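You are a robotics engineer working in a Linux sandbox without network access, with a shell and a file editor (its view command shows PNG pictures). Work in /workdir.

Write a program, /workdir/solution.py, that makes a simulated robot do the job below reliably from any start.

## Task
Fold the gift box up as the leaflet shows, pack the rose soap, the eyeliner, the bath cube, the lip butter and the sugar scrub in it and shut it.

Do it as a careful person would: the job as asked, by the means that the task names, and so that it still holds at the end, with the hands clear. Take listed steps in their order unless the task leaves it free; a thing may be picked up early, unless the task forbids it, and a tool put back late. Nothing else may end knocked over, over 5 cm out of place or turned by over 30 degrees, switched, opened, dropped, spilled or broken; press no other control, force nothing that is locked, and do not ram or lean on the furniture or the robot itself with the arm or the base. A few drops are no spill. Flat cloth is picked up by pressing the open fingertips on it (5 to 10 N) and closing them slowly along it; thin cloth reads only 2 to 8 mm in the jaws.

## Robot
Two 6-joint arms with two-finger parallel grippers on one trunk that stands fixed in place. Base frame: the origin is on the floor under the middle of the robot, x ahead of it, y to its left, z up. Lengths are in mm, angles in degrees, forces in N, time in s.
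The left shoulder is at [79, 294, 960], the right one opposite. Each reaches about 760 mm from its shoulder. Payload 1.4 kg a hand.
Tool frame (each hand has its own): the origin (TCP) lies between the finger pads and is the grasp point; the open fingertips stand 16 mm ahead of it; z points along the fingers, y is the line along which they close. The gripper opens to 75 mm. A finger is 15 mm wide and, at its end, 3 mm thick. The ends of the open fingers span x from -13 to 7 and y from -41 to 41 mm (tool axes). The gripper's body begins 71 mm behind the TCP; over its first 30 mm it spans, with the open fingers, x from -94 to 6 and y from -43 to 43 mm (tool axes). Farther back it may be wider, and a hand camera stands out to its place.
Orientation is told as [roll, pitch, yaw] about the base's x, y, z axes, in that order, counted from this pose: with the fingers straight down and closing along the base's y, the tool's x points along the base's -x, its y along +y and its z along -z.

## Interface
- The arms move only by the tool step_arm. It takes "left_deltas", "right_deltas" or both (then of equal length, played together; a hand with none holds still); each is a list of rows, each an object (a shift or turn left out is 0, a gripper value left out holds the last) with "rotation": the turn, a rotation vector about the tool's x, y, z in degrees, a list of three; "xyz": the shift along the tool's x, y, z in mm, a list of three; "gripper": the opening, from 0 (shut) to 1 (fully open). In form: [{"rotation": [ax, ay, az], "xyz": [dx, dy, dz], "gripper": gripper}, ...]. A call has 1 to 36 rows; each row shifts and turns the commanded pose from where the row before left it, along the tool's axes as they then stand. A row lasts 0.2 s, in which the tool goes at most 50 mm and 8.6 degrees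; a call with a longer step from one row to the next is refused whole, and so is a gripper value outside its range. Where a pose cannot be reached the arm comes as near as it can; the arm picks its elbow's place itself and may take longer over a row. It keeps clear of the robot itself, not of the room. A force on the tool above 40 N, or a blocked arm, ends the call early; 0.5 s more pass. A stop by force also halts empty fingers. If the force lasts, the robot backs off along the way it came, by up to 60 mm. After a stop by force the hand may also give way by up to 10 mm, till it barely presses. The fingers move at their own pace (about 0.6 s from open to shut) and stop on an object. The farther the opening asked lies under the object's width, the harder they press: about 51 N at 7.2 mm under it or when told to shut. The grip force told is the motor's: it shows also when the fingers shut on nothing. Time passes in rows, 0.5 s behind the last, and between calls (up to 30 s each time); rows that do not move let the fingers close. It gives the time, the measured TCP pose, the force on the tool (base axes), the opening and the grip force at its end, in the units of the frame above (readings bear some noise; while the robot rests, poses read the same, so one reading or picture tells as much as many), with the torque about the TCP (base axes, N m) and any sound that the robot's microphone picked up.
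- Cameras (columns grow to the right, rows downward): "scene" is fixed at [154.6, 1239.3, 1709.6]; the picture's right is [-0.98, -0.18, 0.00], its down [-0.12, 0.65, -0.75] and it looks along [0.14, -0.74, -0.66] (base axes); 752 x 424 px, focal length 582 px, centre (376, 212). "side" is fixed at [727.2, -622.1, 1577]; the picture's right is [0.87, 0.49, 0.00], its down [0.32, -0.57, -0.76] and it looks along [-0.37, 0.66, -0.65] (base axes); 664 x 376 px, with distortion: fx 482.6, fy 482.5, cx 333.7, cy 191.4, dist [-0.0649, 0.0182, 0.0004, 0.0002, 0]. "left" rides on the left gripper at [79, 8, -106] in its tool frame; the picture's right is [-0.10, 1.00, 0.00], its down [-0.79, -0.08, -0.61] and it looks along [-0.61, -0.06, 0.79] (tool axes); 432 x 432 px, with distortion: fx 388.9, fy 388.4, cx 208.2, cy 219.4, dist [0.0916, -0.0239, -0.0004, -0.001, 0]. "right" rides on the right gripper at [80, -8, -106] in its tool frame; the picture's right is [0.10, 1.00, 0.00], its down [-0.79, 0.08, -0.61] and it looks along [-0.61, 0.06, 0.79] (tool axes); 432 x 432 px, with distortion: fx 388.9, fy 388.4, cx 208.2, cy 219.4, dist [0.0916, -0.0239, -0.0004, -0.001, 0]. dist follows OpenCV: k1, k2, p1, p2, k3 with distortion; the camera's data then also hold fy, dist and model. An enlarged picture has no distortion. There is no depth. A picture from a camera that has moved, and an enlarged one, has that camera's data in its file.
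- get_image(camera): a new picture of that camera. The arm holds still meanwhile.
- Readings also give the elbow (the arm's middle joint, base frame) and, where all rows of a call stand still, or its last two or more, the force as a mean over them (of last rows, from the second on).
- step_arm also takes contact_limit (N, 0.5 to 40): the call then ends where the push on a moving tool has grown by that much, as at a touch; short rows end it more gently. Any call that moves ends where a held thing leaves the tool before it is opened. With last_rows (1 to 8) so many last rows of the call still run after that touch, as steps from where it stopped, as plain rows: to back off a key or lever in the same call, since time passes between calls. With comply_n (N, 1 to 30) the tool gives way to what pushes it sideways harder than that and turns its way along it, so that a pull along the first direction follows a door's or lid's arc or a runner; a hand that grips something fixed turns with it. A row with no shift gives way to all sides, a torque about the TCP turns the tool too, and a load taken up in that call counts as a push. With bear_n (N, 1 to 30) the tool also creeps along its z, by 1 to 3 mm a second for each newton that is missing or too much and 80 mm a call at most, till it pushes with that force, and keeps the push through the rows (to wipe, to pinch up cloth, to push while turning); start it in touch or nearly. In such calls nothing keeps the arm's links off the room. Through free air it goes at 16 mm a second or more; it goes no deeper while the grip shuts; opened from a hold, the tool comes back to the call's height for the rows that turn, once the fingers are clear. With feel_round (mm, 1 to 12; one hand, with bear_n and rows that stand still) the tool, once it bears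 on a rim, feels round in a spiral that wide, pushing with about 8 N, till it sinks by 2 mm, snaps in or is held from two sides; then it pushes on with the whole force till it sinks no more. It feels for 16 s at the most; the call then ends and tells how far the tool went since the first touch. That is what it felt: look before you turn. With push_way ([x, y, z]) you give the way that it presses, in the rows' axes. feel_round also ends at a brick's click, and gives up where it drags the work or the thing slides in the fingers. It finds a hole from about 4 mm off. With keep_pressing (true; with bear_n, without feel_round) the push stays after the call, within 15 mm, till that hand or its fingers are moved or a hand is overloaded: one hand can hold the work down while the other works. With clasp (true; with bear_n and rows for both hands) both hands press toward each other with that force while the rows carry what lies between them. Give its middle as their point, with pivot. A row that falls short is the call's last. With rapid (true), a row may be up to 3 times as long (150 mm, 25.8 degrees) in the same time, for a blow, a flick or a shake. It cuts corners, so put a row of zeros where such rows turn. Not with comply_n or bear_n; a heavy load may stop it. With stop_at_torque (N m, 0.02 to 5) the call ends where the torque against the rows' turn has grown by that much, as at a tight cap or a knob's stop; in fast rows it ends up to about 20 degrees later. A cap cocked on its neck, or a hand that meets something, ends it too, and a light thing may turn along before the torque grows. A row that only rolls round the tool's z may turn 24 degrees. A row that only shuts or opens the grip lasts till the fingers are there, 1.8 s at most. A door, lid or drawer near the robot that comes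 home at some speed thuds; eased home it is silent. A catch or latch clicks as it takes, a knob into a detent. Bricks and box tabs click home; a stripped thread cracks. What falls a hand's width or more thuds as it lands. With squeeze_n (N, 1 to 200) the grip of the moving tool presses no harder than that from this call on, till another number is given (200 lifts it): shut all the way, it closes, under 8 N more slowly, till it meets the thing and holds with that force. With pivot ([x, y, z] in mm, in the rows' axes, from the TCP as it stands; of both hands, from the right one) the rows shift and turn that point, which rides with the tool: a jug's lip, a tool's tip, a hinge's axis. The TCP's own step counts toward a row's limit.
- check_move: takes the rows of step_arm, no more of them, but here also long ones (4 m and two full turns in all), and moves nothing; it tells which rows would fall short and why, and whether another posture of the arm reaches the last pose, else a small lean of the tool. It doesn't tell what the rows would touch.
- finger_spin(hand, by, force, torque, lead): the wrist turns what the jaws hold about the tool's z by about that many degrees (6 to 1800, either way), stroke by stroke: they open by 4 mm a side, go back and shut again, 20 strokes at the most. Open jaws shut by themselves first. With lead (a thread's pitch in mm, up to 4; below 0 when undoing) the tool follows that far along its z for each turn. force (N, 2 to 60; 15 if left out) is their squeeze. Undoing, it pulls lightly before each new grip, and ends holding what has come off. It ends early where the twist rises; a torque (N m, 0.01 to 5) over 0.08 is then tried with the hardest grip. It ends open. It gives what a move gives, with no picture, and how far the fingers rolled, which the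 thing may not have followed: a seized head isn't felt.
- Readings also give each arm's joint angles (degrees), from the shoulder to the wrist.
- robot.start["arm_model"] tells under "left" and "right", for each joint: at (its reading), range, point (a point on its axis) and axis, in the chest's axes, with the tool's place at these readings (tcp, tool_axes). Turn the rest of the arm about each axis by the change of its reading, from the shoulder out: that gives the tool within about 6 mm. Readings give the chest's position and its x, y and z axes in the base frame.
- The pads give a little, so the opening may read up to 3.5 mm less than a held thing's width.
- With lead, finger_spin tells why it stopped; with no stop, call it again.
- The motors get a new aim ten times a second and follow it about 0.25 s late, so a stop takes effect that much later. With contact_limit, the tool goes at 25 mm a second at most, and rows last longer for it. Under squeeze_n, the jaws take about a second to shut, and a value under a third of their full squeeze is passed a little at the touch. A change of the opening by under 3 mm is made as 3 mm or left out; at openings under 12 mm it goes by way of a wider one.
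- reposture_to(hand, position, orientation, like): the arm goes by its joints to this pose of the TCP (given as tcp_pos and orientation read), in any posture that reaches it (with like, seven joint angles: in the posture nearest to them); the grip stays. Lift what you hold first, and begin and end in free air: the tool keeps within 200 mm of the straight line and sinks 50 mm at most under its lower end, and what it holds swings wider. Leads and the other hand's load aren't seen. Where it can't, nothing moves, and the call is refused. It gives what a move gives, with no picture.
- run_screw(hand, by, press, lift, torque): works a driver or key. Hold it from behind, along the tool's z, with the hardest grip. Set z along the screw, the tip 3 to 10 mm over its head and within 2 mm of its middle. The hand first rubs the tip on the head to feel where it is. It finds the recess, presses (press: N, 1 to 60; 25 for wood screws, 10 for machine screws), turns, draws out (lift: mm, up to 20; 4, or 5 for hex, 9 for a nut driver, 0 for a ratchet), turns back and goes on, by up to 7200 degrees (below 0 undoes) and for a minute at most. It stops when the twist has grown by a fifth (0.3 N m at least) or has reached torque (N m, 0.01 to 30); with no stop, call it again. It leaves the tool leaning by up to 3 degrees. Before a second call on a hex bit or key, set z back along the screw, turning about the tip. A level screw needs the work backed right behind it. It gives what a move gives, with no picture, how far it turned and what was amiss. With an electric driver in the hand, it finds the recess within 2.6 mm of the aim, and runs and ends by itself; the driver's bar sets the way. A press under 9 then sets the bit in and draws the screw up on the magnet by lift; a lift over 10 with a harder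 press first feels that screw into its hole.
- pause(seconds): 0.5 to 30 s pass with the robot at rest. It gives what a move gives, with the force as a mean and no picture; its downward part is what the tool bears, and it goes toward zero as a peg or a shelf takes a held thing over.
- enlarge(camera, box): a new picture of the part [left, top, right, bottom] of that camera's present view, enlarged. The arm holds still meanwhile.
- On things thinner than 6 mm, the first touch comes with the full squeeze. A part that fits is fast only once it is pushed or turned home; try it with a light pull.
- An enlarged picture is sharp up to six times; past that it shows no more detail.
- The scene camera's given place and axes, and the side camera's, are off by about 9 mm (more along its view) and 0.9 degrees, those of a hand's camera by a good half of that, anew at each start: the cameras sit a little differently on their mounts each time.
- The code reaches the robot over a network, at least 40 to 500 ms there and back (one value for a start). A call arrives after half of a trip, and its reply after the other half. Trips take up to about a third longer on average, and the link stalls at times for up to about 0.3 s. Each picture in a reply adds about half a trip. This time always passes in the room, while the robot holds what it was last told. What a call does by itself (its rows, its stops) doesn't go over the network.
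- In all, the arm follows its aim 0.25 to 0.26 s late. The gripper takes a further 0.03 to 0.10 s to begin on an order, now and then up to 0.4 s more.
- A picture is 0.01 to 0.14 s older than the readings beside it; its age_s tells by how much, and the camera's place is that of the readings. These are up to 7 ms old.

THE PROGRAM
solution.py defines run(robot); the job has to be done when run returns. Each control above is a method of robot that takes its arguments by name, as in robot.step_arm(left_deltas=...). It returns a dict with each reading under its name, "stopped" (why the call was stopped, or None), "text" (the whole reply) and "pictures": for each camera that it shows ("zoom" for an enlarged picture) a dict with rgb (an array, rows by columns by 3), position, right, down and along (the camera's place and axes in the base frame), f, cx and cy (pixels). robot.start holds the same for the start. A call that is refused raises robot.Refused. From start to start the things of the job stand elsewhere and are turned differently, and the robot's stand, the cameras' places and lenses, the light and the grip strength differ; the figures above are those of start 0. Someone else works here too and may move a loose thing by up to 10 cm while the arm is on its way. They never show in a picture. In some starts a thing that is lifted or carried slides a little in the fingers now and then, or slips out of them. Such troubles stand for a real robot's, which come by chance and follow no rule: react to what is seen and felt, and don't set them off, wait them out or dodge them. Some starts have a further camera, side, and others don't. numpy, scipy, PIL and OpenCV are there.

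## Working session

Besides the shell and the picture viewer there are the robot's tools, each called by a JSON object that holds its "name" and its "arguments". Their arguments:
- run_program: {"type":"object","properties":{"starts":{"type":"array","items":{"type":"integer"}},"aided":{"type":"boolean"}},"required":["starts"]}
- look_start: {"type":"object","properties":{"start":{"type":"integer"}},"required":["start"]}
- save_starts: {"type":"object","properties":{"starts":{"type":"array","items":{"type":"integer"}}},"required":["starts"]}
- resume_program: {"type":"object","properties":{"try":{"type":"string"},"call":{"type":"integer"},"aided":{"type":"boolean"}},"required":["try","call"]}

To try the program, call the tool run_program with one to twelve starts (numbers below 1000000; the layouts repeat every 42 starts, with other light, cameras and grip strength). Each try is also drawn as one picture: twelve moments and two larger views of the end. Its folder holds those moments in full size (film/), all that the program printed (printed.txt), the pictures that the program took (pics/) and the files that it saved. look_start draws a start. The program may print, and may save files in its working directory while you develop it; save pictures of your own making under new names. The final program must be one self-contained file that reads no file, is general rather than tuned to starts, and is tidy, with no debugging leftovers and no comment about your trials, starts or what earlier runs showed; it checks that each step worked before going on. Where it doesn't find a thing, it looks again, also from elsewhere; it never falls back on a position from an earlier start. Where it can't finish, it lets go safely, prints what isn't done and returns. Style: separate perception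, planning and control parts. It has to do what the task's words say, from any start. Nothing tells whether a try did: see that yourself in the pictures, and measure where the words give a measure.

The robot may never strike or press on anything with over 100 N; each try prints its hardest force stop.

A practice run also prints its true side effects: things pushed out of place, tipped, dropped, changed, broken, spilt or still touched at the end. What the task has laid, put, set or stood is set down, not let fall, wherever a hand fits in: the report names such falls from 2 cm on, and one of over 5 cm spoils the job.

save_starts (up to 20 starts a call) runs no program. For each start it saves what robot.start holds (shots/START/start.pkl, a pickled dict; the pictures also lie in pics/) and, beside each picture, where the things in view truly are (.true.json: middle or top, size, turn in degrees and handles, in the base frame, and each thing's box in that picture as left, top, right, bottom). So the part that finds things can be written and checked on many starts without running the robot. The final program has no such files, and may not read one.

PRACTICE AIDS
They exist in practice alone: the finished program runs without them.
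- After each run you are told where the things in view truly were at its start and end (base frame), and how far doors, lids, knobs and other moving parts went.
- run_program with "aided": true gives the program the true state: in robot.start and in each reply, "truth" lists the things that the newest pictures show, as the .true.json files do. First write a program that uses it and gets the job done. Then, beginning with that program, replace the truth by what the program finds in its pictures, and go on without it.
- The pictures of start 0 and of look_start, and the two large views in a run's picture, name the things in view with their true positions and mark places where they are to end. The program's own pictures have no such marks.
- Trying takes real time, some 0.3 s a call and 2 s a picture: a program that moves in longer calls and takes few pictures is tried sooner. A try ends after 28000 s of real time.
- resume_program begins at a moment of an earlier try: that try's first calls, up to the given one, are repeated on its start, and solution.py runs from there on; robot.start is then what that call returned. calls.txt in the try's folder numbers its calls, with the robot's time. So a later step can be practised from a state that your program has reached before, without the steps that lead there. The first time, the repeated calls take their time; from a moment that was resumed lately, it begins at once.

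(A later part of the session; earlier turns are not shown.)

```bash
cd /workdir && ls && wc -l src/*.py && cat src/j_lid.py
```

```text
dev
dev2
pics
runs
shots
solution.py
src
start0
tmp
   199 src/a_geometry.py
   190 src/b_robot.py
   245 src/c_box.py
   228 src/d_views.py
   251 src/e_belief.py
    98 src/f_things.py
   191 src/g_paths.py
   224 src/h_folds.py
   187 src/i_pairs.py
   449 src/j_lid.py
   176 src/k_hands.py
   549 src/m_job.py
  2987 total


# ======================================================================================
# Planning: the lid
# ======================================================================================

LID_LENGTH, TUCK_LENGTH = 162.9, 44.9
LID_CREASE = np.array([86.5, 54.5])  # v and height
RIDGE = np.array([-78.0, 56.0])  # v and height of the front wall's inner edge
HOOKED = 14.0  # how far a finger reaches over the ridge
TUCKED, SHUT = 169.0, 182.0  # swings of the lid


def swung(box, angle):
    """The box with the lid swung up from the table (180: shut). First the back wall rises, then the lid bends."""
    back = min(angle - box["lid"], 90)
    return box.bent({"back": back, "lid": angle - back})


def swing(box):
    return box["back"] + box["lid"]


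def lid_lifts(box, side, peak=62):
    """Ways to take the lid by its tuck, lift it off the table with the back wall, and let it down till it rests."""
    angles = np.r_[np.linspace(box["back"], peak, 14), np.linspace(peak, rest_angle(peak), 6)[1:]]
    boxes = [box.bent({"back": angle, "tuck": min(box["tuck"], max(110 - angle, box["tuck"] - 20))})
             for angle in angles]
    moves = []
    for u, lean, flip in itertools.product((0, -35, 35), (0, 15, -15, 30, -30), (1, -1)):
        steps = [Step(Pose(b.on("tuck", u, 302.4 + 20) + b.rotations[INDEX["lid"], :, 1] * b["back"] / 30,
                           hand_axes(box.axes[:, 1], swing(b) + b["tuck"] - 90, lean, flip)), 0) for b in boxes]
        opened = replace(steps[0], opening=24)
        moves.append(Move(side, Step(opened.pose.backed(50), 24), [opened, steps[0]] + steps, ("tuck",),
                          0.1 * abs(u) + 0.4 * abs(lean), boxes[:1] * 2 + boxes, 16))
    return moves


def lid_push(box, axes, u, reach, moment=CREASE):
    """The step at which the shut fingers bear on the outside of the lid, `reach` from its crease."""
    toward = box.rotations[INDEX["lid"], :, 2]
    lead = max(finger_lead(axes, toward, LID_LENGTH - reach), 0)
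    return fingertip_at(box.on("lid", u, 139.5 + reach, -CARD / 2 - lead), axes, toward, moment / reach)


def behind_lid(box, step):
    """The step from which fingers come under the lid, clear of its end."""
    v = ((box.corners() - step.pose.point) @ box.axes[:, 1]).max()
    return step.pressing(NO_FORCE).shifted((max(v, 0) + 25) * box.axes[:, 1] + 15 * UP)


def back_pushes(box, side):
    """Ways to push the back wall upright.

    A push on the lid may bend the lid's crease instead. So the fingers only lift the lid out of their way,
    run down it, and push on the wall itself.
    """
    moves = []
    for slant, u, lean, flip in itertools.product((60, 53, 46), (0, 30, -30), (0, 15, -15), (1, -1)):
        axes, steep = hand_axes(box.axes[:, 1], -slant, lean, flip), max(126 - slant + box["lid"] / 4, swing(box))
        keys = np.r_[np.linspace((max(swing(box) - 8, 7), 130), (steep, 130), 12),
                     np.linspace((steep, 130), (steep, 50), 6)[1:]]
        boxes = [swung(box, angle) for angle, _ in keys]
        steps = [lid_push(b, axes, u, reach, CREASE / 2) for b, (_, reach) in zip(boxes, keys)]
        steps += steps[-1].line(Step(Pose(box.at(u, 137, 22), axes), 0), 5)
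        walls = [box.bent({"back": angle}) for angle in np.linspace(36, 90, 8)]
        steps += [fingertip_at(b.on("back", u, 86.5 + 36, -CARD / 2), axes,
                               b.rotations[INDEX["back"], :, 2], b["back"] / 18) for b in walls]
        boxes += boxes[-1:] * 5 + walls
        hover, peak = behind_lid(box, steps[0]), len(steps)
        steps += steps[-1].pressing(NO_FORCE).line(Step(Pose(box.at(u, 220, 45), axes), 0), 10)
        boxes[len(keys):] = walls[-1:] * (len(steps) - len(keys))
        moves.append(Move(side, hover, steps, ("back", "lid", "tuck"),
                          0.8 * (60 - slant) + 0.1 * abs(u) + 0.3 * abs(lean), boxes, peak))
    return moves


def astride(box, u, slant, lean, flip, slack=1.5):
    """The step at which the jaws stand astride the front wall, with the inner finger hooked over its ridge."""
    opening = (10 + HOOKED * sind(slant) + slack) / cosd(slant)
    pad = [0, flip * (opening - slack) / 2, -HOOKED]
    return Step(Pose.placing(pad, box.at(u, *RIDGE), hand_axes(box.axes[:, 1], slant, lean, flip)), opening)


def on_finger(box, slant, depth):
    """The box with the tuck's end on or just before the back of the hooked finger, at a depth behind its tip."""
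    along, across = depth - HOOKED, np.interp(depth, (0, 32, 80), (2.5, 7.5, 22))
    ahead = LID_CREASE[0] - RIDGE[0] + along * sind(slant) - across * cosd(slant)
    up = RIDGE[1] - LID_CREASE[1] + along * cosd(slant) + across * sind(slant)
    cosine = (ahead**2 + up**2 - LID_LENGTH**2 - TUCK_LENGTH**2) / (2 * LID_LENGTH * TUCK_LENGTH)
    tuck = max(np.degrees(np.arccos(min(cosine, 1))), box["tuck"])
    slope = bearing((ahead, up)) + bearing((LID_LENGTH + TUCK_LENGTH * cosd(tuck), TUCK_LENGTH * sind(tuck)))
    return box.bent({"back": 90, "lid": 90 - slope, "tuck": tuck})


def shutting(box):
    """Rows of the box's state, the slant of the hooked finger and how far it is drawn out, and the lid's resistance.

    The lid comes over till the tuck's end is at the hooked finger. That finger rights itself, which bends the tuck,
    and then guides it into the box like a shoehorn.
    """
    first = np.interp(box["tuck"], (30, 60), (55, 41))
    bending = [(on_finger(box, slant, depth), slant, 0, 2) for slant, depth in np.linspace((first, 66), (16, 54), 9)]
    rows = [(swung(box, angle), first, 0, 1)
            for angle in np.linspace(swing(box) - 8, swing(bending[0][0]), 25)] + bending
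    bent = bending[-1][0].bent({"lid": 0, "tuck": 100})
    rows += [(swung(bent, angle), 16, 0, 3.5) for angle in np.linspace(swing(bending[-1][0]), TUCKED, 11)[1:]]
    rows += [(swung(bent, TUCKED + drawn / 12), 16 + drawn / 3, drawn, 3.5) for drawn in (0, 5, 10, 16, 24, 36, 50)]
    return rows + [(swung(bent, angle), *rows[-1][1:]) for angle in np.linspace(swing(rows[-1][0]), SHUT, 7)[1:]]


def shoehorns(box, side):
    """Ways to hold the box by its front wall and to guide the tuck in."""
    rows, moves = shutting(box), []
    boxes = [row[0].bent({"tuck": 100}) for row in rows]
    for u, lean, flip in itertools.product((0, -20, 20), (0, 12, -12, 24, -24), (1, -1)):
        steps = [astride(box, u, slant, lean, flip, 1.5 + min(drawn, 10)).shifted(UP * drawn)
                 for _, slant, drawn, _ in rows]
        opened = astride(box, u, rows[0][1], lean, flip, 14)
        moves.append(Move(side, opened.shifted(UP * 55), [opened] + steps[1:], FRONT_WALL + ("tuck", "lid"),
                          0.1 * abs(u) + 0.5 * abs(lean), boxes))
    return moves


def lid_pushes(box, side):
    """Ways to push the lid over from behind and down."""
    rows, moves = shutting(box), []
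    for u, yaw, slant in itertools.product((0, 30, -30), range(0, 360, 30), (38, 30, 46)):
        upright, steps = box.axes @ hand_axes(heading(yaw)), []
        for state, _, _, resistance in rows:
            axes = turn(-box.axes[:, 0] * np.interp(swing(state), (110, 150), (slant, 26))) @ upright
            steps.append(lid_push(state, axes, u, np.interp(swing(state), (65, 95), (130, 100)), resistance * CREASE))
        lead = finger_lead(steps[0].pose.axes, rows[0][0].rotations[INDEX["lid"], :, 2], 33)
        moves.append(Move(side, behind_lid(box, steps[0]), steps, ("lid", "tuck"),
                          0.1 * abs(u) + 0.3 * abs(slant - 38) + 0.5 * max(lead, 0), [row[0] for row in rows]))
    return moves


def plan_shut(world):
    return plan_pair(world, shoehorns(world.box, "right"), lid_pushes(world.box, "left"))


def floor_holds(box):
    """Ways for the right hand to hold the floor down, clear of the rising lid."""
    spots = [("base", u, v, 0.1 * (v + 45) + 0.1 * abs(u)) for u in (0, -40, 40) for v in (-45, -20)]
    return [replace(hold, steps=2 * hold.steps, boxes=[box, swung(box, 92)])
            for hold in holds_on(box, "right", spots, 20)]


def plan_back(world):
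    return plan_pair(world, floor_holds(world.box), back_pushes(world.box, "left"))


def plan_lift(world):
    """The lid is lifted off the table where the back wall can then be raised, and the box be packed and shut."""
    box = world.box
    lifted, standing = (replace(world, box=swung(box, angle)) for angle in (20, 42))
    later = packing_cost(standing)
    for planner, state in ((plan_shut, standing), (plan_back, lifted)):
        if later == np.inf or (later := later + planner(state).cost) == np.inf:
            return Plan()
    plan = plan_pair(world, floor_holds(box), lid_lifts(box, "left"))
    return Plan(plan.cost + later, plan.moves)


# ======================================================================================
# Planning: the gifts
# ======================================================================================

BEDS = {"rose soap": (-28, 36), "eyeliner": (0, -48), "bath cube": (34, 36),
        "lip butter": (-30, -11), "sugar scrub": (29, -10)}
LOW_CARRY, HIGH_CARRY = 30.0, 72.0
# Kinds of holds: their leans, skews and tilts, and whether they take the near end.
PLAIN = (0, 15, -15, 30, -30, 42, -45), (0,), (0,), (False,)
AWKWARD = range(-45, 46, 9), (0, 10, -10, 20, -20, 32, -32), (0, 14, -14), (False,)
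REMOTE = (36, 42, 46, -36, -42, -46), *AWKWARD[1:3], (True,)


@dataclass(frozen=True, eq=False)
class Grip:
    """A hand's hold on a gift: the bearing of the jaws in the gift's axes, and the hand's lean and tilt.

    Jaws that come askew turn the gift as they close. A gift at the end of the arm's reach is taken by its `near_end`.
    """
    side: str
    gift: Gift
    across: float
    lean: float
    skew: float
    tilt: float
    near_end: bool

    @property
    def width(self):
        return self.gift.size[0 if self.across % 180 == 0 else 1]

    @property
    def offset(self):
        return self.near_end * (4 if self.gift.round else (sum(self.gift.size[:2]) - self.width) * 0.4)

    @property
    def place(self):
        return self.gift.place + [0, 0, self.skew]

    def step(self, place, level, opening=0.0):
        """Where the hand is when the gift lies at a place."""
        across = heading(place[2] + self.across)
        height = 4 + 6 * cosd(self.lean) + 7 * abs(sind(self.lean)) + self.width / 2 * abs(sind(self.tilt))
        point = flat(place, level + height) + np.sign(self.lean) * self.offset * cross(UP, across)
        return Step(Pose.placing([0, 0, -6], point, hand_axes(across, self.tilt, self.lean)), opening)

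    def around(self, gap):
        width = self.width if self.gift.round else (self.width + 20 * abs(sind(self.skew))) / cosd(self.skew)
        return self.step(self.place, self.gift.level, min(width + 2 * gap, JAWS))

    @property
    def lookout(self):
        """The step at which the open hand points at the gift from above the box's walls."""
        pose = self.around(0).pose
        return Step(pose.backed(-45 / pose.axes[2, 2]).shifted(UP * 12), JAWS)


def grips(world, gift, kind=PLAIN):
    """The holds of a kind that can be taken on a gift where it lies, each with its cost."""
    found = []
    bearings = range(0, 360, 30) if gift.round else (90, 270, 0, 180) if gift.size[0] < 62 else (90, 270)
    for side, *choice in itertools.product(SIGN, bearings, *kind):
        grip = Grip(side, gift, *choice)
        if abs(grip.skew) > (10 if gift.round else 72 - grip.width):
            continue
        step = grip.around(9)
        room = world.without(gift).alone(side).room(side, [step, step.shifted(UP * 35), grip.lookout], ("base",))
        if room > 0:
            cost = 0.5 * (abs(grip.lean) + grip.width + grip.offset - min(room, 10))
            cost += abs(grip.skew) + 2 * abs(grip.tilt) + 0.03 * world.effort(side, world.posture(side, step))
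            found.append((cost, grip))
    return sorted(found, key=lambda pair: pair[0])


def carry_way(world, grip, place, level):
    """Steps that take a gift low over the table, and over the wall of the box where they must, to a place; or None."""
    gift, box, radius = grip.gift, world.box, grip.gift.radius
    start, goal = np.r_[grip.place, gift.level], np.r_[place, level]
    middle = (start + goal)[:2] / 2
    for via in (middle, box.at(0, -160)[:2], middle - [80, 0], middle - [160, 60]):
        legs = np.linalg.norm([via - start[:2], goal[:2] - via], axis=1)
        count = int(max(legs.sum() / 18, abs(goal[2] - start[2]) / 7)) + 3
        way = np.linspace(start, goal, count)
        for axis, corners in enumerate(zip(start, via, goal)):
            way[:, axis] = np.interp(np.linspace(0, legs.sum(), count), (0, legs[0], legs.sum()), corners)
        centres = np.c_[way[:, :2], np.full(count, TABLE_Z + LOW_CARRY + 10)]
        way[:, 3] = TABLE_Z + np.interp(box.distances(centres).min(0) - radius, (30, 75), (HIGH_CARRY, LOW_CARRY))
        centres[:, 2] = way[:, 3] + radius
        leaflet = beyond_leaflet(centres - UP * radius, world.leaflet)
        if min(leaflet.min() - 15, box.distances(centres).min() - 4) < radius:
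            continue
        way = np.r_[np.linspace(start, way[0], 4)[1:-1], way, np.linspace(way[-1], goal, 5)[1:]]
        steps = [grip.step(point[:3], point[3], grip.width) for point in way]
        if world.room(grip.side, steps[::-2], ("base",)) > 0:
            return [replace(step, opening=0) for step in steps]
    return None


def best_carry(world, holds, goals, level):
    """The best of some holds and its way with the gift to one of some places (x, y, yaw, cost); or None."""
    options = []
    for cost, grip in holds:
        free = world.without(grip.gift).alone(grip.side)
        for *place, extra in goals:
            for turned in wrap(place[2] - grip.place[2]) + np.array([0, -360, 360]):
                if abs(turned) < 200:
                    goal = np.r_[place[:2], grip.place[2] + turned]
                    options.append((cost + extra + 0.03 * abs(turned), grip, free, goal))
    best, best_cost = None, np.inf
    for cost, grip, free, place in sorted(options, key=lambda option: option[0])[::len(options) // 15000 + 1]:
        if cost - 12 >= best_cost:
            break
        released = grip.step(place, level, grip.width + 8)
        room = free.room(grip.side, [released, released.shifted(UP * HOVER)], ("base",))
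        if room > 0 and cost - 2 * min(room, 6) < best_cost and (steps := carry_way(free, grip, place, level)):
            best, best_cost = (grip, place, steps), cost - 2 * min(room, 6)
    return best


def plan_carry(world, gift, goals, level, kinds=(PLAIN, AWKWARD, REMOTE)):
    """The hold on a gift, the place it goes to and the steps that take it there; or None."""
    return next(filter(None, (best_carry(world, grips(world, gift, kind), goals, level) for kind in kinds)), None)


def beds(box, gift):
    """Places for a gift in the box, with their costs."""
    skews = {turned: 0 if gift.round else abs(wrap(turned, gift.period)) for turned in range(0, 360, 15)}
    return [(*box.at(*BEDS[gift.name])[:2], box.place[2] + turned, 0.4 * skew)
            for turned, skew in skews.items() if (gift.size[0] - gift.size[1]) * sind(skew) < 11]


def bedded(box, gift, tolerance):
    return gift.set_down and np.linalg.norm(box.local(gift.middle)[:2] - BEDS[gift.name]) < tolerance


def packing_cost(world):
    """How far the right hand has to lean for the farthest bed; more if gifts have to be passed to the left one."""
    gift = next(gift for gift in all_gifts() if BEDS[gift.name] == max(BEDS.values()))
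    gift.found(np.array(beds(world.box, gift)[0][:3]) + [6, 6, 0], FLOOR_Z)
    holds = grips(world, gift, ((24, 33, 42, -24, -33, -42), (0, 30, -30), *PLAIN[2:]))
    return min((0.8 * (abs(grip.lean) - 24) + 50 * (grip.side == "left") for _, grip in holds), default=np.inf)


# ======================================================================================
# Planning: where to work
# ======================================================================================

HOME = np.array([395.0, 135.0, 0.0])  # where both arms reach the box well
HANDY = np.array([420.0, -150.0])  # where the right arm can take any hold on a gift
MOVING_COST = 14.0


def slide(box, place):
    """The box on its way to a place."""
    count = int(max(np.linalg.norm((place - box.place)[:2]) / 14, abs(place[2] - box.place[2]) / 3)) + 2
    return [box.moved(between) for between in np.linspace(box.place, place, count)]


def pulls(boxes, side):
    """Ways to slide the box by a side wall that stands."""
    moves = []
    for name, v, lean, flip in itertools.product(SIDES, (0, 35, -35), (0, 15, -15, 30, -30), (1, -1)):
        if boxes[0][name] > 60:
            sign = PANELS[name].outward[0]
            slanted = [hand_axes(sign * box.axes[:, 0], box[name] - 90, lean, flip) for box in boxes]
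            steps = [Step(Pose(box.on(name, sign * 104, v), axes), 0) for box, axes in zip(boxes, slanted)]
            steps[0] = replace(steps[0], opening=30)
            moves.append(Move(side, steps[0].shifted(UP * 55), steps, (name,),
                              0.05 * abs(v - 20) + 0.3 * abs(lean), boxes))
    return moves


def drags(boxes, side):
    """Ways to slide the flat blank with the open fingertips; it follows best if they bear on its middle."""
    moves, lying = [], tuple(name for name in NAMES if boxes[0].corners([name])[:, 2].max() < FLOOR_Z + 2)
    for u, v, yaw, lean in itertools.product((0, -40, 40, -80), (60, 20, 110), range(0, 360, 30), (0, 15, -15, 30)):
        contact = np.array([7.0 * np.sign(lean), 0, 0])
        poses = [Pose.placing(contact, box.at(u, v, CARD), box.axes @ hand_axes(heading(yaw), 0, lean))
                 for box in boxes]
        pull = (poses[-1].point - poses[0].point) / max(np.linalg.norm(poses[-1].point - poses[0].point), 15)
        steps = [Step(pose, JAWS, 12 * (0.4 * pull - UP), contact) for pose in poses]
        moves.append(Move(side, Step(poses[0], JAWS).shifted(UP * HOVER), steps,
                          lying, 0.2 * np.hypot(u, v - 60) + 0.4 * abs(lean), boxes))
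    return moves


def plan_slide(world, place):
    boxes = slide(world.box, place)
    return plan_one(world.alone("left"), pulls(boxes, "left") or drags(boxes, "left"))


def beyond_work(points, boxes, spheres=()):
    """Distance of sets of points to some states of the box, as seen from above, and to the spheres of arms at work."""
    listed = points.reshape(-1, 3)
    distances = [box.distances(listed * [1, 1, 0] + UP * (TABLE_Z + height)).min(0)
                 for box in boxes for height in (2, 20)]
    for centres in spheres:
        low = centres[:, 2] - RADII < TABLE_Z + 70
        distances.append((spatial.distance.cdist(listed, centres[low]) - RADII[low]).min(1, initial=np.inf))
    return np.min(distances, 0).reshape(points.shape[:-1]).min(-1)


def in_the_way(gifts, boxes, spheres=()):
    return [gift for gift in gifts if gift.level == TABLE_Z and beyond_work(gift.top(gift.place), boxes, spheres) < 12]


def best_place(world, planner, fixed):
    """The place for the box at which some work is best done, if it is worth moving for, and the plan for it there.

    Gifts other than the `fixed` ones count as a cost only, since they can be set aside.
    """
    box, bare = world.box, replace(world, gifts=fixed)
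    chosen, best_plan = None, planner(bare)
    best_cost, hoped = best_plan.cost, 28.0
    places = grid(HOME, (100, 180, 20), (20, 45, 10))
    extras = (MOVING_COST + (0 if max(box[name] for name in SIDES) > 60 else 25)
              + np.linalg.norm((places - HOME) * [0.12, 0.06, 0.35], axis=1))
    gap = min(beyond_leaflet(box.carry(EDGE_PANEL, EDGE_POINT), world.leaflet).min() - 2, 15)
    for extra, place in sorted(zip(extras, places), key=lambda pair: pair[0]):
        if extra + 0.8 * min(best_plan.cost, hoped) >= best_cost:
            break
        boxes = [box.moved(between) for between in np.linspace(box.place, place, 6)[1:]]
        overhang = world.table.beyond(boxes[-1].corners(["base"])).max()
        if (overhang > 60 or in_the_way(fixed, boxes)
                or min(beyond_leaflet(b.carry(EDGE_PANEL, EDGE_POINT), world.leaflet).min() for b in boxes) < gap):
            continue
        extra += 6 * len(in_the_way(world.gifts, boxes)) + max(overhang - 30, 0)
        plan, hoped = planner(replace(bare, box=boxes[-1])), hoped + 0.7
        if extra + plan.cost < best_cost:
            nearby = max(planner(replace(bare, box=box.moved(place + shift * X))).cost for shift in (-6, 6))
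            cost = extra + plan.cost + np.clip(nearby - plan.cost, 0, 15)
            if cost < best_cost and plan_slide(bare, place).moves:
                chosen, best_plan, best_cost = place, plan, cost
    return chosen, best_plan


def aside_places(world, gift, boxes, spheres):
    """Free places for a gift, with their costs: best is well clear of all later work, and easy to reach."""
    turning = gift.period / 3
    places = grid((440, -130, gift.place[2]), (240, 300, 0 if gift.round else turning), (20, 20, turning))
    reach = np.linalg.norm((places - SHOULDER["right"])[:, :2], axis=1)
    known = (world.table.beyond(places) < 12) & (reach < 650)
    places, reach = places[known], reach[known]
    tops = gift.top(places)
    gaps = np.min([other.distance(tops).min(1) for other in world.without(gift).gifts], 0)
    room = np.minimum(beyond_work(tops, boxes[::-3] + boxes[:1], spheres),
                      beyond_leaflet(tops, world.leaflet).min(1) - 10)
    later = beyond_work(tops, [Box.blank(*HOME), Box.blank(*HOME - 60 * Y)])
    shortfalls = np.maximum([70 - later, 45 - gaps, 35 - room, reach - 520,
                             290 - places[:, 0], world.table.beyond(places) + 10], 0)
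    costs = [0.3, 0.4, 0.6, 0.1, 0.3, 0.3] @ shortfalls + 0.03 * np.linalg.norm(places - gift.place, axis=1)
    free = [(*places[i], costs[i]) for i in np.argsort(costs) if room[i] > 19 and gaps[i] > 15]
    return free[:60] + free[60::len(free) // 100 + 1]


def next_aside(world, gifts, boxes, spheres):
    """One of some gifts that can be set aside, or else a neighbour that hems one in, and the places for it; or None."""
    neighbours = [other for other in world.without(*gifts).gifts for gift in gifts
                  if gift.distance(other.middle) < 110
                  and len(grips(world.without(other), gift)) > 2 * len(grips(world, gift))]
    for gift in gifts + neighbours:
        places = [place for place in aside_places(world, gift, boxes, spheres)
                  if np.linalg.norm(place[:2] - gift.place[:2]) > 15]
        if plan_carry(world, gift, places, TABLE_Z):
            return gift, places, TABLE_Z
    return None


def halts(world, gift):
    """Places from which a gift can be taken to its bed; failing those, places where it is easier to reach."""
    places = aside_places(world, gift, [world.box], ())
    yield [place for place in places[::2] if plan_carry(
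        world.without(gift), replace(gift, place=np.array(place[:3])), beds(world.box, gift), FLOOR_Z, [PLAIN])]
    distances = np.linalg.norm([place[:2] - HANDY for place in [gift.place] + places], axis=1)
    yield [(*place[:3], distance / 2) for place, distance in zip(places, distances[1:]) if distance < distances[0] - 30]


def next_to_pack(world, gifts):
    """Which gift to carry next, where, and at what level: to its bed, or to where it can be gripped for that."""
    outside = [gift for gift in gifts if gift.level == TABLE_Z]
    errands = itertools.chain(((gift, beds(world.box, gift), FLOOR_Z) for gift in gifts),
                              ((gift, places, TABLE_Z) for gift in outside for places in halts(world, gift)))
    rounds = zip(([PLAIN], [AWKWARD, REMOTE]), itertools.tee(errands))
    return next((errand for kinds, listed in rounds for errand in listed if plan_carry(world, *errand, kinds)), None)
```

```bash
cd /workdir && cat src/m_job.py
```

```text
# ======================================================================================
# Control: looking and moving about
# ======================================================================================

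FAINT_SIGHT, PLAIN_SIGHT = 0.45, 0.72
NEAR_LOOK, FAR_LOOK = (210, 300), (260, 380)
PATCH = grid((0, 0, 0), (25, 25, 0), (25, 25, 1))


def moves_of(plan, work):
    if not plan.moves:
        raise Trouble(f"the hands find no room to {work}")
    return plan.moves


class Worker:
    """Keeps the picture of the table up to date, and brings the hands to where they work."""

    def __init__(self, robot):
        self.belief = Belief()
        self.hands = Hands(robot, self.belief)
        self.gifts, self.leaflet, self.table = all_gifts(), None, None
        self.calibrated, self.busy, self.random = set(), set(), np.random.default_rng(0)

    @property
    def box(self):
        return self.belief.box

    @property
    def idle(self):
        return [side for side in SIGN if side not in self.busy]

    @property
    def world(self):
        hands, gifts = self.hands, [gift for gift in self.gifts if gift.place is not None]
        models = {side: self.belief.model(side) for side in SIGN}
        doubts = {side: 0 if side in self.calibrated else 20 for side in SIGN}
        return World(self.box, self.leaflet, gifts, models, hands.postures(), dict(hands.jaws), doubts, self.table)

    def travel(self, side, posture, opening):
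        for _ in range(3):
            path = self.world.route(side, posture, max(opening, self.hands.jaws[side]))
            if path and self.hands.travel(side, path, opening):
                return
            if not path and posture is not PARKED and OTHER[side] in self.idle:
                self.park(OTHER[side])
        raise Trouble(f"the {side} arm finds no free way")

    def park(self, side):
        self.travel(side, PARKED, self.hands.jaws[side])

    def make_way(self, side, steps):
        """Park the other arm if it is idle and near some steps of this one."""
        world, other = self.world, OTHER[side]
        spheres = world.models[other].spheres(world.postures[other], JAWS)
        if other in self.idle and (between_arms(world.spheres(side, steps), spheres) - RADII).min() < 15:
            self.park(other)

    def go(self, side, step):
        self.make_way(side, [step])
        self.travel(side, self.belief.model(side).posture(step.pose, exact=True), step.opening)

    def approach(self, move):
        self.make_way(move.side, move.key_steps())
        self.go(move.side, move.hover)
        self.busy.add(move.side)

    def begin(self, move):
        self.approach(move)
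        self.hands.settle(move.side, move.hover, 2.0)
        if not self.hands.move(move.side, move.steps[0]):
            raise Trouble(f"the {move.side} hand met something")

    def work(self, ways, **options):
        if not self.hands.insist(ways, **options):
            raise Trouble(f"the {' and '.join(ways)} hand was stopped")

    def let_go(self, side, gap=0.0, way=UP * HOVER):
        """Stop pressing, open the jaws by a gap, and draw the hand back."""
        step = self.hands.step(side)
        if gap:
            step = replace(step, opening=min(self.hands.width(side) + gap, JAWS))
        self.hands.insist({side: [step, step, step] + step.line(step.shifted(way), 4)}, squeeze_n=200)
        self.busy.discard(side)

    def release(self):
        """Let go with each hand that is at work."""
        for side in sorted(self.busy):
            self.let_go(side, 25 * (self.hands.width(side) > 1), HOVER * unit(UP - self.hands.pose(side).axes[:, 2]))

    def withdraw(self):
        for side in SIGN:
            self.park(side)

    def look(self, name):
        """Fit the box to a new picture; tells whether it fits."""
        border = max(10 + 2 * self.belief.doubts()[0], 25)
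        frame = None if name in SIGN else self.belief.camera(self.hands.samples[name]).frame(self.box.corners(), border)
        return self.belief.update(self.hands.picture(name, frame)) > GOOD_FIT

    def look_well(self, sides, distances, stretched=False):
        """Look at the box from where one of some hands learns most, if need be with a nearly stretched arm."""
        world, options = self.world, []
        for side in sides:
            for posture in lookouts(world, side, self.box.corners(), distances, self.random):
                gain = self.belief.promise(self.hands.samples[side].moved({**world.postures, side: posture}))
                options.append((gain - 0.02 * world.effort(side, posture) - stretched * posture[2], side, posture))
        if not options:
            return False
        _, side, posture = max(options, key=lambda option: option[0])
        self.travel(side, posture, JAWS)
        return self.look(side)

    def look_down(self, point, distances):
        """A picture of a point and what is around it, from as steeply above as a hand can take it; or None."""
        world, options = self.world, []
        for side in self.idle:
            for posture in lookouts(world, side, [point], distances, self.random):
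                eye = world.models[side].pose(posture).at(LENS[side])
                shown = np.mean(world.box.crossings(eye, point + PATCH).min(0) > 0)
                options.append((unit(eye - point)[2] + shown - 0.002 * world.effort(side, posture), side, posture))
        if not options:
            return None
        _, side, posture = max(options, key=lambda option: option[0])
        self.travel(side, posture, JAWS)
        return self.hands.picture(side)

    def inspect(self):
        """Look at the box till its place and its creases are known. Creases that weren't worked on may stay hidden.

        Where a few pictures don't settle it, the search begins anew, wider and with the arms out of the way.
        """
        belief = self.belief
        worked, expected = belief.doubts()[3:] > 3, copy.deepcopy((belief.mean, belief.covariance))
        for attempt in range(12):
            if attempt % 4 == 0:
                self.look("scene")
            if (self.look_well(self.idle, (220, 380)) and belief.doubts()[:3].max() < 2
                    and (belief.doubts()[3:] * (worked | (attempt < 3))).max() < min(3 + attempt, DOUBT)):
                return belief.drop_doubts()
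            if attempt % 4 == 3:
                belief.mean, belief.covariance = copy.deepcopy(expected)
                belief.expect(shift=min(8 * attempt, 45))
                self.withdraw()
        raise Trouble("the box can't be made out")

    def place_leaflet(self, views):
        """Take the leaflet's place from some pictures; tells how well they show it."""
        for view in views:
            self.belief.mask(view)
        self.leaflet, score = find_leaflet([(view, self.belief.camera(view)) for view in views])
        return score

    def check_leaflet(self):
        """Place the leaflet exactly. Where the scene camera shows it poorly, a hand looks at its lower corners."""
        views = [self.hands.samples["scene"], self.hands.picture("scene")]
        if self.place_leaflet(views) < 0.8:
            views += filter(None, [self.look_down(corner, FAR_LOOK) for corner in put(LEAFLET[:2], self.leaflet)])
            if self.place_leaflet(views) < 0.3:
                raise Trouble("the leaflet can't be made out")

    def find_box(self):
        """Find the leaflet and the blank, and learn from the blank how the arms and cameras truly stand."""
        views = [self.hands.picture(name) for name in ("scene", "side", *SIGN) if name in self.hands.samples]
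        if self.place_leaflet(views) < 0.12:
            raise Trouble("the leaflet can't be seen")
        for view in views:
            self.belief = self.hands.belief = Belief()
            self.calibrated.clear()
            if self.belief.find_blank(view) > 0.1 and self.belief.update(view) > GOOD_FIT + 0.1:
                break
        else:
            raise Trouble("the blank can't be seen")
        for side in SIGN:
            if sum(self.look_well([side], (190, 330), stretched=look == 5) for look in range(6)) < 3:
                raise Trouble(f"the {side} camera can't make the blank out")
            self.calibrated.add(side)
            self.park(side)
        self.look("scene")
        self.check_leaflet()


# ======================================================================================
# Control: the gifts
# ======================================================================================

class Carrier(Worker):
    """Finds the gifts and carries them."""

    def sight(self, gift, view):
        self.belief.mask(view)
        return find_gift(view, self.belief.camera(view), gift, self.world)

    def spot(self, gift, view):
        """Take a gift's place from a picture if it plainly shows there."""
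        score, place, level = self.sight(gift, view)
        if score > PLAIN_SIGHT:
            gift.found(place, level)
        return score > PLAIN_SIGHT

    def hints(self, gift, unseen):
        """Where to look for a gift, and from how far: where the scene camera shows it, where it lay, then all over."""
        for last in (gift.place, None):
            score, place, _ = self.sight(gift, self.hands.picture("scene"))
            if score > FAINT_SIGHT:
                yield place, NEAR_LOOK
            if last is not None:
                yield last, NEAR_LOOK
            self.withdraw()
        while unseen:
            yield unseen.pop(0), FAR_LOOK

    def seek(self, gift):
        """Find a gift with a hand's camera. What shows off the point looked at gets a second look, from elsewhere."""
        unseen = search_points(self.box.at(0, -300) if gift.place is None else gift.middle, self.random)
        for point, first in self.hints(gift, unseen):
            for distances in (first, NEAR_LOOK):
                view = self.look_down(flat(point, TABLE_Z + 22), distances)
                if view is None:
                    break
                camera, (score, place, level) = self.belief.camera(view), self.sight(gift, view)
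                unseen[:] = [spot for spot in unseen if not view.usable(camera, camera.project(spot + PATCH)).all()]
                if score < FAINT_SIGHT:
                    break
                if score > PLAIN_SIGHT and np.linalg.norm((place - point)[:2]) < 30:
                    return gift.found(place, level)
                point = place
        raise Trouble(f"the {gift.name} can't be found")

    def find_gifts(self):
        """Find the gifts that aren't packed; the black one last, as the others may be taken for it."""
        for gift in sorted(self.gifts, key=lambda gift: gift.hues is None):
            if gift.level == TABLE_Z:
                self.seek(gift)
        self.table = self.table or Table(self.box, self.leaflet, self.gifts)

    def recover(self):
        """See how things stand after a step has gone wrong."""
        self.withdraw()
        if self.table:
            self.belief.expect()
            self.inspect()
            with contextlib.suppress(Trouble):
                self.find_gifts()

    def reach_for(self, gift, goals, level):
        """Bring a hand over a gift, following it if it has been moved; gives the plan to carry it from there."""
        for attempt in range(6):
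            plan = plan_carry(self.world, gift, goals, level)
            if plan is None:
                raise Trouble(f"the hands find no way to carry the {gift.name}")
            grip, before = plan[0], gift.place
            self.make_way(grip.side, plan[2])
            self.go(grip.side, grip.lookout)
            seen = self.spot(gift, self.hands.picture(grip.side))
            if not seen:
                self.seek(gift)
            unmoved = np.abs(gift.place - before).max() < 10 + 6 * attempt
            if unmoved and (plan := best_carry(self.world, [(0, grip)], goals, level)):
                if not seen:
                    self.make_way(grip.side, plan[2])
                    self.go(grip.side, grip.lookout)
                return plan
        raise Trouble(f"the {gift.name} doesn't stay in its place")

    def carry(self, gift, goals, level):
        """Take a gift to one of some places, or back if the way is barred; set it down, and see where it lies."""
        grip, place, steps = self.reach_for(gift, goals, level)
        side, hands, around = grip.side, self.hands, grip.around(9)
        shut, least = replace(around, opening=0), grip.width - 8
        self.busy.add(side)
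        hands.move(side, around.shifted(UP * 24))
        hands.settle(side, around.shifted(UP * 24))
        gift.set_down = False
        if hands.move(side, around, 8) and hands.follow({side: [shut] * 2}, squeeze_n=14) and hands.width(side) > least:
            if not hands.follow({side: steps[:-1]}) and hands.width(side) > least:
                steps, place, level = steps[hands.progress::-1] + [shut], grip.place, gift.level
                hands.follow({side: steps[:-1]})
            if hands.width(side) > least:
                hands.touch(side, steps[-1])
                gift.place, gift.level, gift.set_down = place, level, True
        self.let_go(side, 9)
        above = gift.set_down and hands.move(side, replace(grip, skew=0).lookout)
        if not (above and self.spot(gift, hands.picture(side))):
            self.seek(gift)

    def clear(self, boxes, spheres):
        """Set the gifts aside that lie in the way of some work; gives those that have to stay."""
        for _ in range(2 * len(self.gifts)):
            errand = next_aside(self.world, in_the_way(self.gifts, boxes, spheres), boxes, spheres)
            if not errand:
                break
            self.carry(*errand)
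        return in_the_way(self.gifts, boxes, spheres)

    def pack(self):
        """Lay each gift on its bed, where it is clear of the lid's flaps."""
        carries = dict.fromkeys(self.gifts, 0)
        while errand := next_to_pack(self.world, [gift for gift, count in carries.items()
                                                  if count < 6 and not bedded(self.box, gift, 9 + 3 * count)]):
            carries[errand[0]] += 1
            self.carry(*errand)
        for gift in self.gifts:
            if gift.level == TABLE_Z:
                raise Trouble(f"the {gift.name} can't be laid in the box")


# ======================================================================================
# Control: the box
# ======================================================================================

class Folder(Carrier):
    """Folds the box and shuts it."""

    def arrange(self, planner, work):
        """Move the box, and the gifts in its way, till a planner finds good moves for some work; gives these."""
        fixed = []
        for attempt in range(6):
            world = self.world
            place, plan = best_place(world, planner, fixed)
            if place is None or attempt > 1 + len(fixed):
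                crowded = planner(world)
                if crowded.moves and (attempt > 1 or crowded.cost < plan.cost + 8):
                    return crowded.moves
            spheres = [centres for move in moves_of(plan, work)
                       for centres in world.spheres(move.side, move.key_steps())]
            staying = self.clear([self.box] if place is None else slide(self.box, place), spheres)
            if set(staying) - set(fixed):
                fixed = [gift for gift in self.gifts if gift in fixed + staying]
            elif place is not None:
                self.slide(*moves_of(plan_slide(self.world, place), "slide the box"))
        raise Trouble(f"the hands find no room to {work}")

    def slide(self, move):
        side, steps = move.side, move.steps
        if steps[0].force.any():
            self.approach(move)
            rise = UP * self.hands.touch(side, steps[0].pressing(NO_FORCE))
            steps = [step.shifted(rise) for step in [steps[0].pressing(steps[0].force * UP)] * 2 + steps]
        else:
            self.begin(move)
            steps = [replace(steps[0], opening=0)] * 2 + steps[1:]
        self.work({side: steps}, squeeze_n=15)
        self.let_go(side, 26)
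        self.belief.expect(place=move.boxes[-1].place, shift=17)
        self.inspect()

    def hold(self, hold):
        side, step = hold.side, hold.steps[0]
        self.approach(hold)
        free = step.pressing(NO_FORCE)
        rise = UP * self.hands.touch(side, free)
        self.work({side: free.shifted(rise).line(step.shifted(rise), 4)[1:]})

    def stroke(self, flap, work, misses=0):
        """Make one stroke at a flap, staying at its peak so that the crease sets, and see what it has done."""
        hands = self.hands
        stroke, = self.arrange(lambda world: plan_stroke(world, flap, misses), work)
        side = stroke.side
        self.approach(stroke)
        self.look(side)
        stroke = stroke.renewed(self.box)
        stroke = replace(stroke, hinge=stroke.hinge + UP * hands.touch(side, stroke.start))
        pressed = hands.insist({side: stroke.press()}, squeeze_n=7)
        if pressed and hands.insist({side: stroke.steps()}, squeeze_n=stroke.squeeze):
            hands.wait(stroke.seconds)
            hands.insist({side: stroke.release()}, squeeze_n=200)
        else:
            here = hands.step(side)
            rise = (JAWS - here.opening) / 2 * abs(here.pose.axes[2, 1]) + 5
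            opened, hover = (replace(step, opening=JAWS) for step in (here.shifted(UP * rise), stroke.hover))
            hands.insist({side: here.line(opened, 5) + opened.line(hover, 6)}, squeeze_n=200)
        self.busy.discard(side)
        self.belief.expect({flap.creases[-1]: stroke.outcome})
        self.inspect()
        return stroke

    def fold(self, name, goal, least):
        """Bend a flap till it rests at its goal, or till more strokes would gain nothing."""
        flap, full_strokes, misses = FLAPS[name], 0, 0
        for _ in range(16):
            angle = flap.angle(self.box)
            if angle >= (goal if full_strokes < 3 else least):
                return
            full_strokes += self.stroke(flap, f"fold the {name} up", misses).peak == flap.peak
            misses += flap.angle(self.box) < angle + 3
        if flap.angle(self.box) < least:
            raise Trouble(f"the {name} doesn't stay up")

    def fold_sides(self):
        for name in sorted(SIDES, key=lambda name: plan_stroke(self.world, FLAPS[name]).cost):
            self.fold(name, 82, 76)

    def fold_ears(self):
        """Fold the ears in. The inner wall's edge is eased off the table first, as there is no room for it later."""
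        if max(self.box[ear] for ear in EARS[2:]) < 20:
            self.fold("inner", 14, 10)
        for ear in EARS:
            for attempt in itertools.count():
                if self.box[ear] > 80 - 2.5 * attempt:
                    break
                if attempt == 4:
                    raise Trouble(f"the {ear} doesn't stay in")
                self.push_ear(ear)

    def push_ear(self, ear):
        hold, push = self.arrange(lambda world: plan_ear(world, ear), f"fold the {ear} in")
        wall = PANELS[ear].parent
        self.hold(hold)
        self.begin(push)
        self.belief.expect({ear: (85, 20), wall: (self.box[wall] - 4, 3.5)})
        self.work({push.side: push.steps})
        self.hands.wait(2)
        self.work({push.side: [step.pressing(NO_FORCE) for step in push.steps[-2:-7:-1]]})
        self.let_go(push.side)
        self.let_go(hold.side)
        self.inspect()

    def roll_front(self):
        """Fold the front wall up and roll it over the ears till its tabs sit in the floor's slots."""
        for attempt in itertools.count():
            if self.box["front"] > 82 and self.box["top"] + self.box["inner"] > 168:
                return
            if attempt == 3:
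                raise Trouble("the front wall's tabs don't take")
            for name in SIDES:
                if self.box[name] < 82:
                    self.stroke(replace(FLAPS[name], peak=95), f"set the {name} upright")
            hold, roll = self.arrange(plan_roll, "roll the front wall")
            self.hold(hold)
            self.begin(roll)
            self.belief.expect({name: (angle, 3) for name, angle in zip(FRONT_WALL + SIDES, ROLL[-1][:3] + (88,) * 4)})
            locked = False
            try:
                for first, second in zip(roll.steps, roll.steps[1:]):
                    self.work({roll.side: first.line(second, 4)}, squeeze_n=30)
                self.let_go(hold.side)
                locked = 2 * CARD < self.hands.width(roll.side) and self.lock(roll.side, hold.side)
            finally:
                angles = ((90, 2), (90, 2), (90, 2)) if locked else ((55, 20), (27, 5), (68, 20))
                self.belief.expect(dict(zip(FRONT_WALL, angles)))
            self.let_go(roll.side, 30 if locked else 52)
            self.inspect()

    def lock(self, pinching, pressing):
        """Press the rolled wall's top down, easing and renewing the pinch on it, till the tabs click."""
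        hands, clicks = self.hands, self.hands.clicks
        self.look(pressing)
        press, = moves_of(plan_one(self.world, ridge_presses(self.box, pressing)), "press the front wall home")
        self.approach(press)
        ridge = press.steps[0].shifted(UP * hands.touch(pressing, press.steps[0]))
        for force in (12, 22, 29, 35, 35, 37):
            if force > 30 and hands.clicks > clicks + 1:
                break
            hands.follow({pressing: [ridge.pressing(-force * UP)] * 4})
            if force > 20:
                hands.grip(pinching, 13, squeeze_n=200)
                hands.grip(pinching, 0)
        self.let_go(pressing)
        self.park(pressing)
        return hands.clicks > clicks

    def fold_lid_flaps(self):
        for name in WINGS:
            self.fold(name, 83, 79)
        self.fold("tuck", 52, 42)

    def raise_back(self):
        """Lift the lid by its tuck, then push the back wall upright. An ear that stands out would jam it."""
        for attempt in itertools.count():
            for ear in EARS[:2]:
                if self.box[ear] < 76 and plan_ear(self.world, ear).moves:
                    self.push_ear(ear)
            box = self.box
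            if box["back"] > 37 - 2 * attempt:
                return
            if attempt == 5:
                raise Trouble("the back wall doesn't stay up")
            if swing(box) < 14:
                hold, lift = self.arrange(plan_lift, "lift the lid")
                self.bend(hold, lift, {"back": (20, 8), "lid": (4, 8), "tuck": (box["tuck"] - 3, 4)})
            else:
                hold, push = self.arrange(plan_back, "push the back wall up")
                self.bend(hold, push, {"back": (42, 8), "lid": (box["lid"] + 4, 10)})

    def bend(self, hold, move, outcome):
        self.hold(hold)
        self.begin(move)
        self.belief.expect(outcome)
        self.work({move.side: move.steps[:move.peak]}, squeeze_n=15)
        self.hands.wait(4)
        self.work({move.side: move.steps[move.peak:]})
        self.let_go(move.side, move.hover.opening, -60 * move.steps[-1].pose.axes[:, 2])
        self.let_go(hold.side)
        self.inspect()

    def shut(self):
        """Push the lid over and down while the other hand holds the box and guides the tuck in; see that it stays."""
        for attempt in itertools.count():
            if swing(self.box) > 176:
                return
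            if attempt == 3:
                raise Trouble("the lid doesn't stay shut")
            guide, push = self.arrange(plan_shut, "shut the lid")
            self.begin(guide)
            self.begin(push)
            self.belief.expect({"back": (55, 20), "lid": (40, 30), "tuck": (self.box["tuck"], 20)})
            for i in range(0, len(push.steps), 5):
                self.work({move.side: move.steps[i:i + 5] for move in (guide, push)})
            self.hands.wait(4)
            self.belief.expect({name: (90, 2) for name in ("back", "lid", "tuck") + WINGS})
            self.release()
            self.withdraw()
            self.hands.wait(30)
            self.inspect()


# ======================================================================================
# Control: the job
# ======================================================================================

def run(robot):
    folder = Folder(robot)
    tasks = [("find the box", folder.find_box),
             ("find the gifts", folder.find_gifts),
             ("fold the sides up", folder.fold_sides),
             ("fold the ears in", folder.fold_ears),
             ("roll the front wall", folder.roll_front),
             ("fold the lid's flaps", folder.fold_lid_flaps),
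             ("fold the back wall up", folder.raise_back),
             ("pack the gifts", folder.pack),
             ("shut the lid", folder.shut),
             ("draw the hands back", folder.withdraw)]
    for done, (_, task) in enumerate(tasks):
        for attempt in range(4):
            try:
                if attempt:
                    folder.recover()
                task()
                break
            except (Trouble, robot.Refused) as trouble:
                reason = trouble
                folder.release()
        else:
            print(f"Not done: {', '.join(name for name, _ in tasks[done:])}. Reason: {reason}.")
            return
    print("The box is folded, packed and shut.")
```

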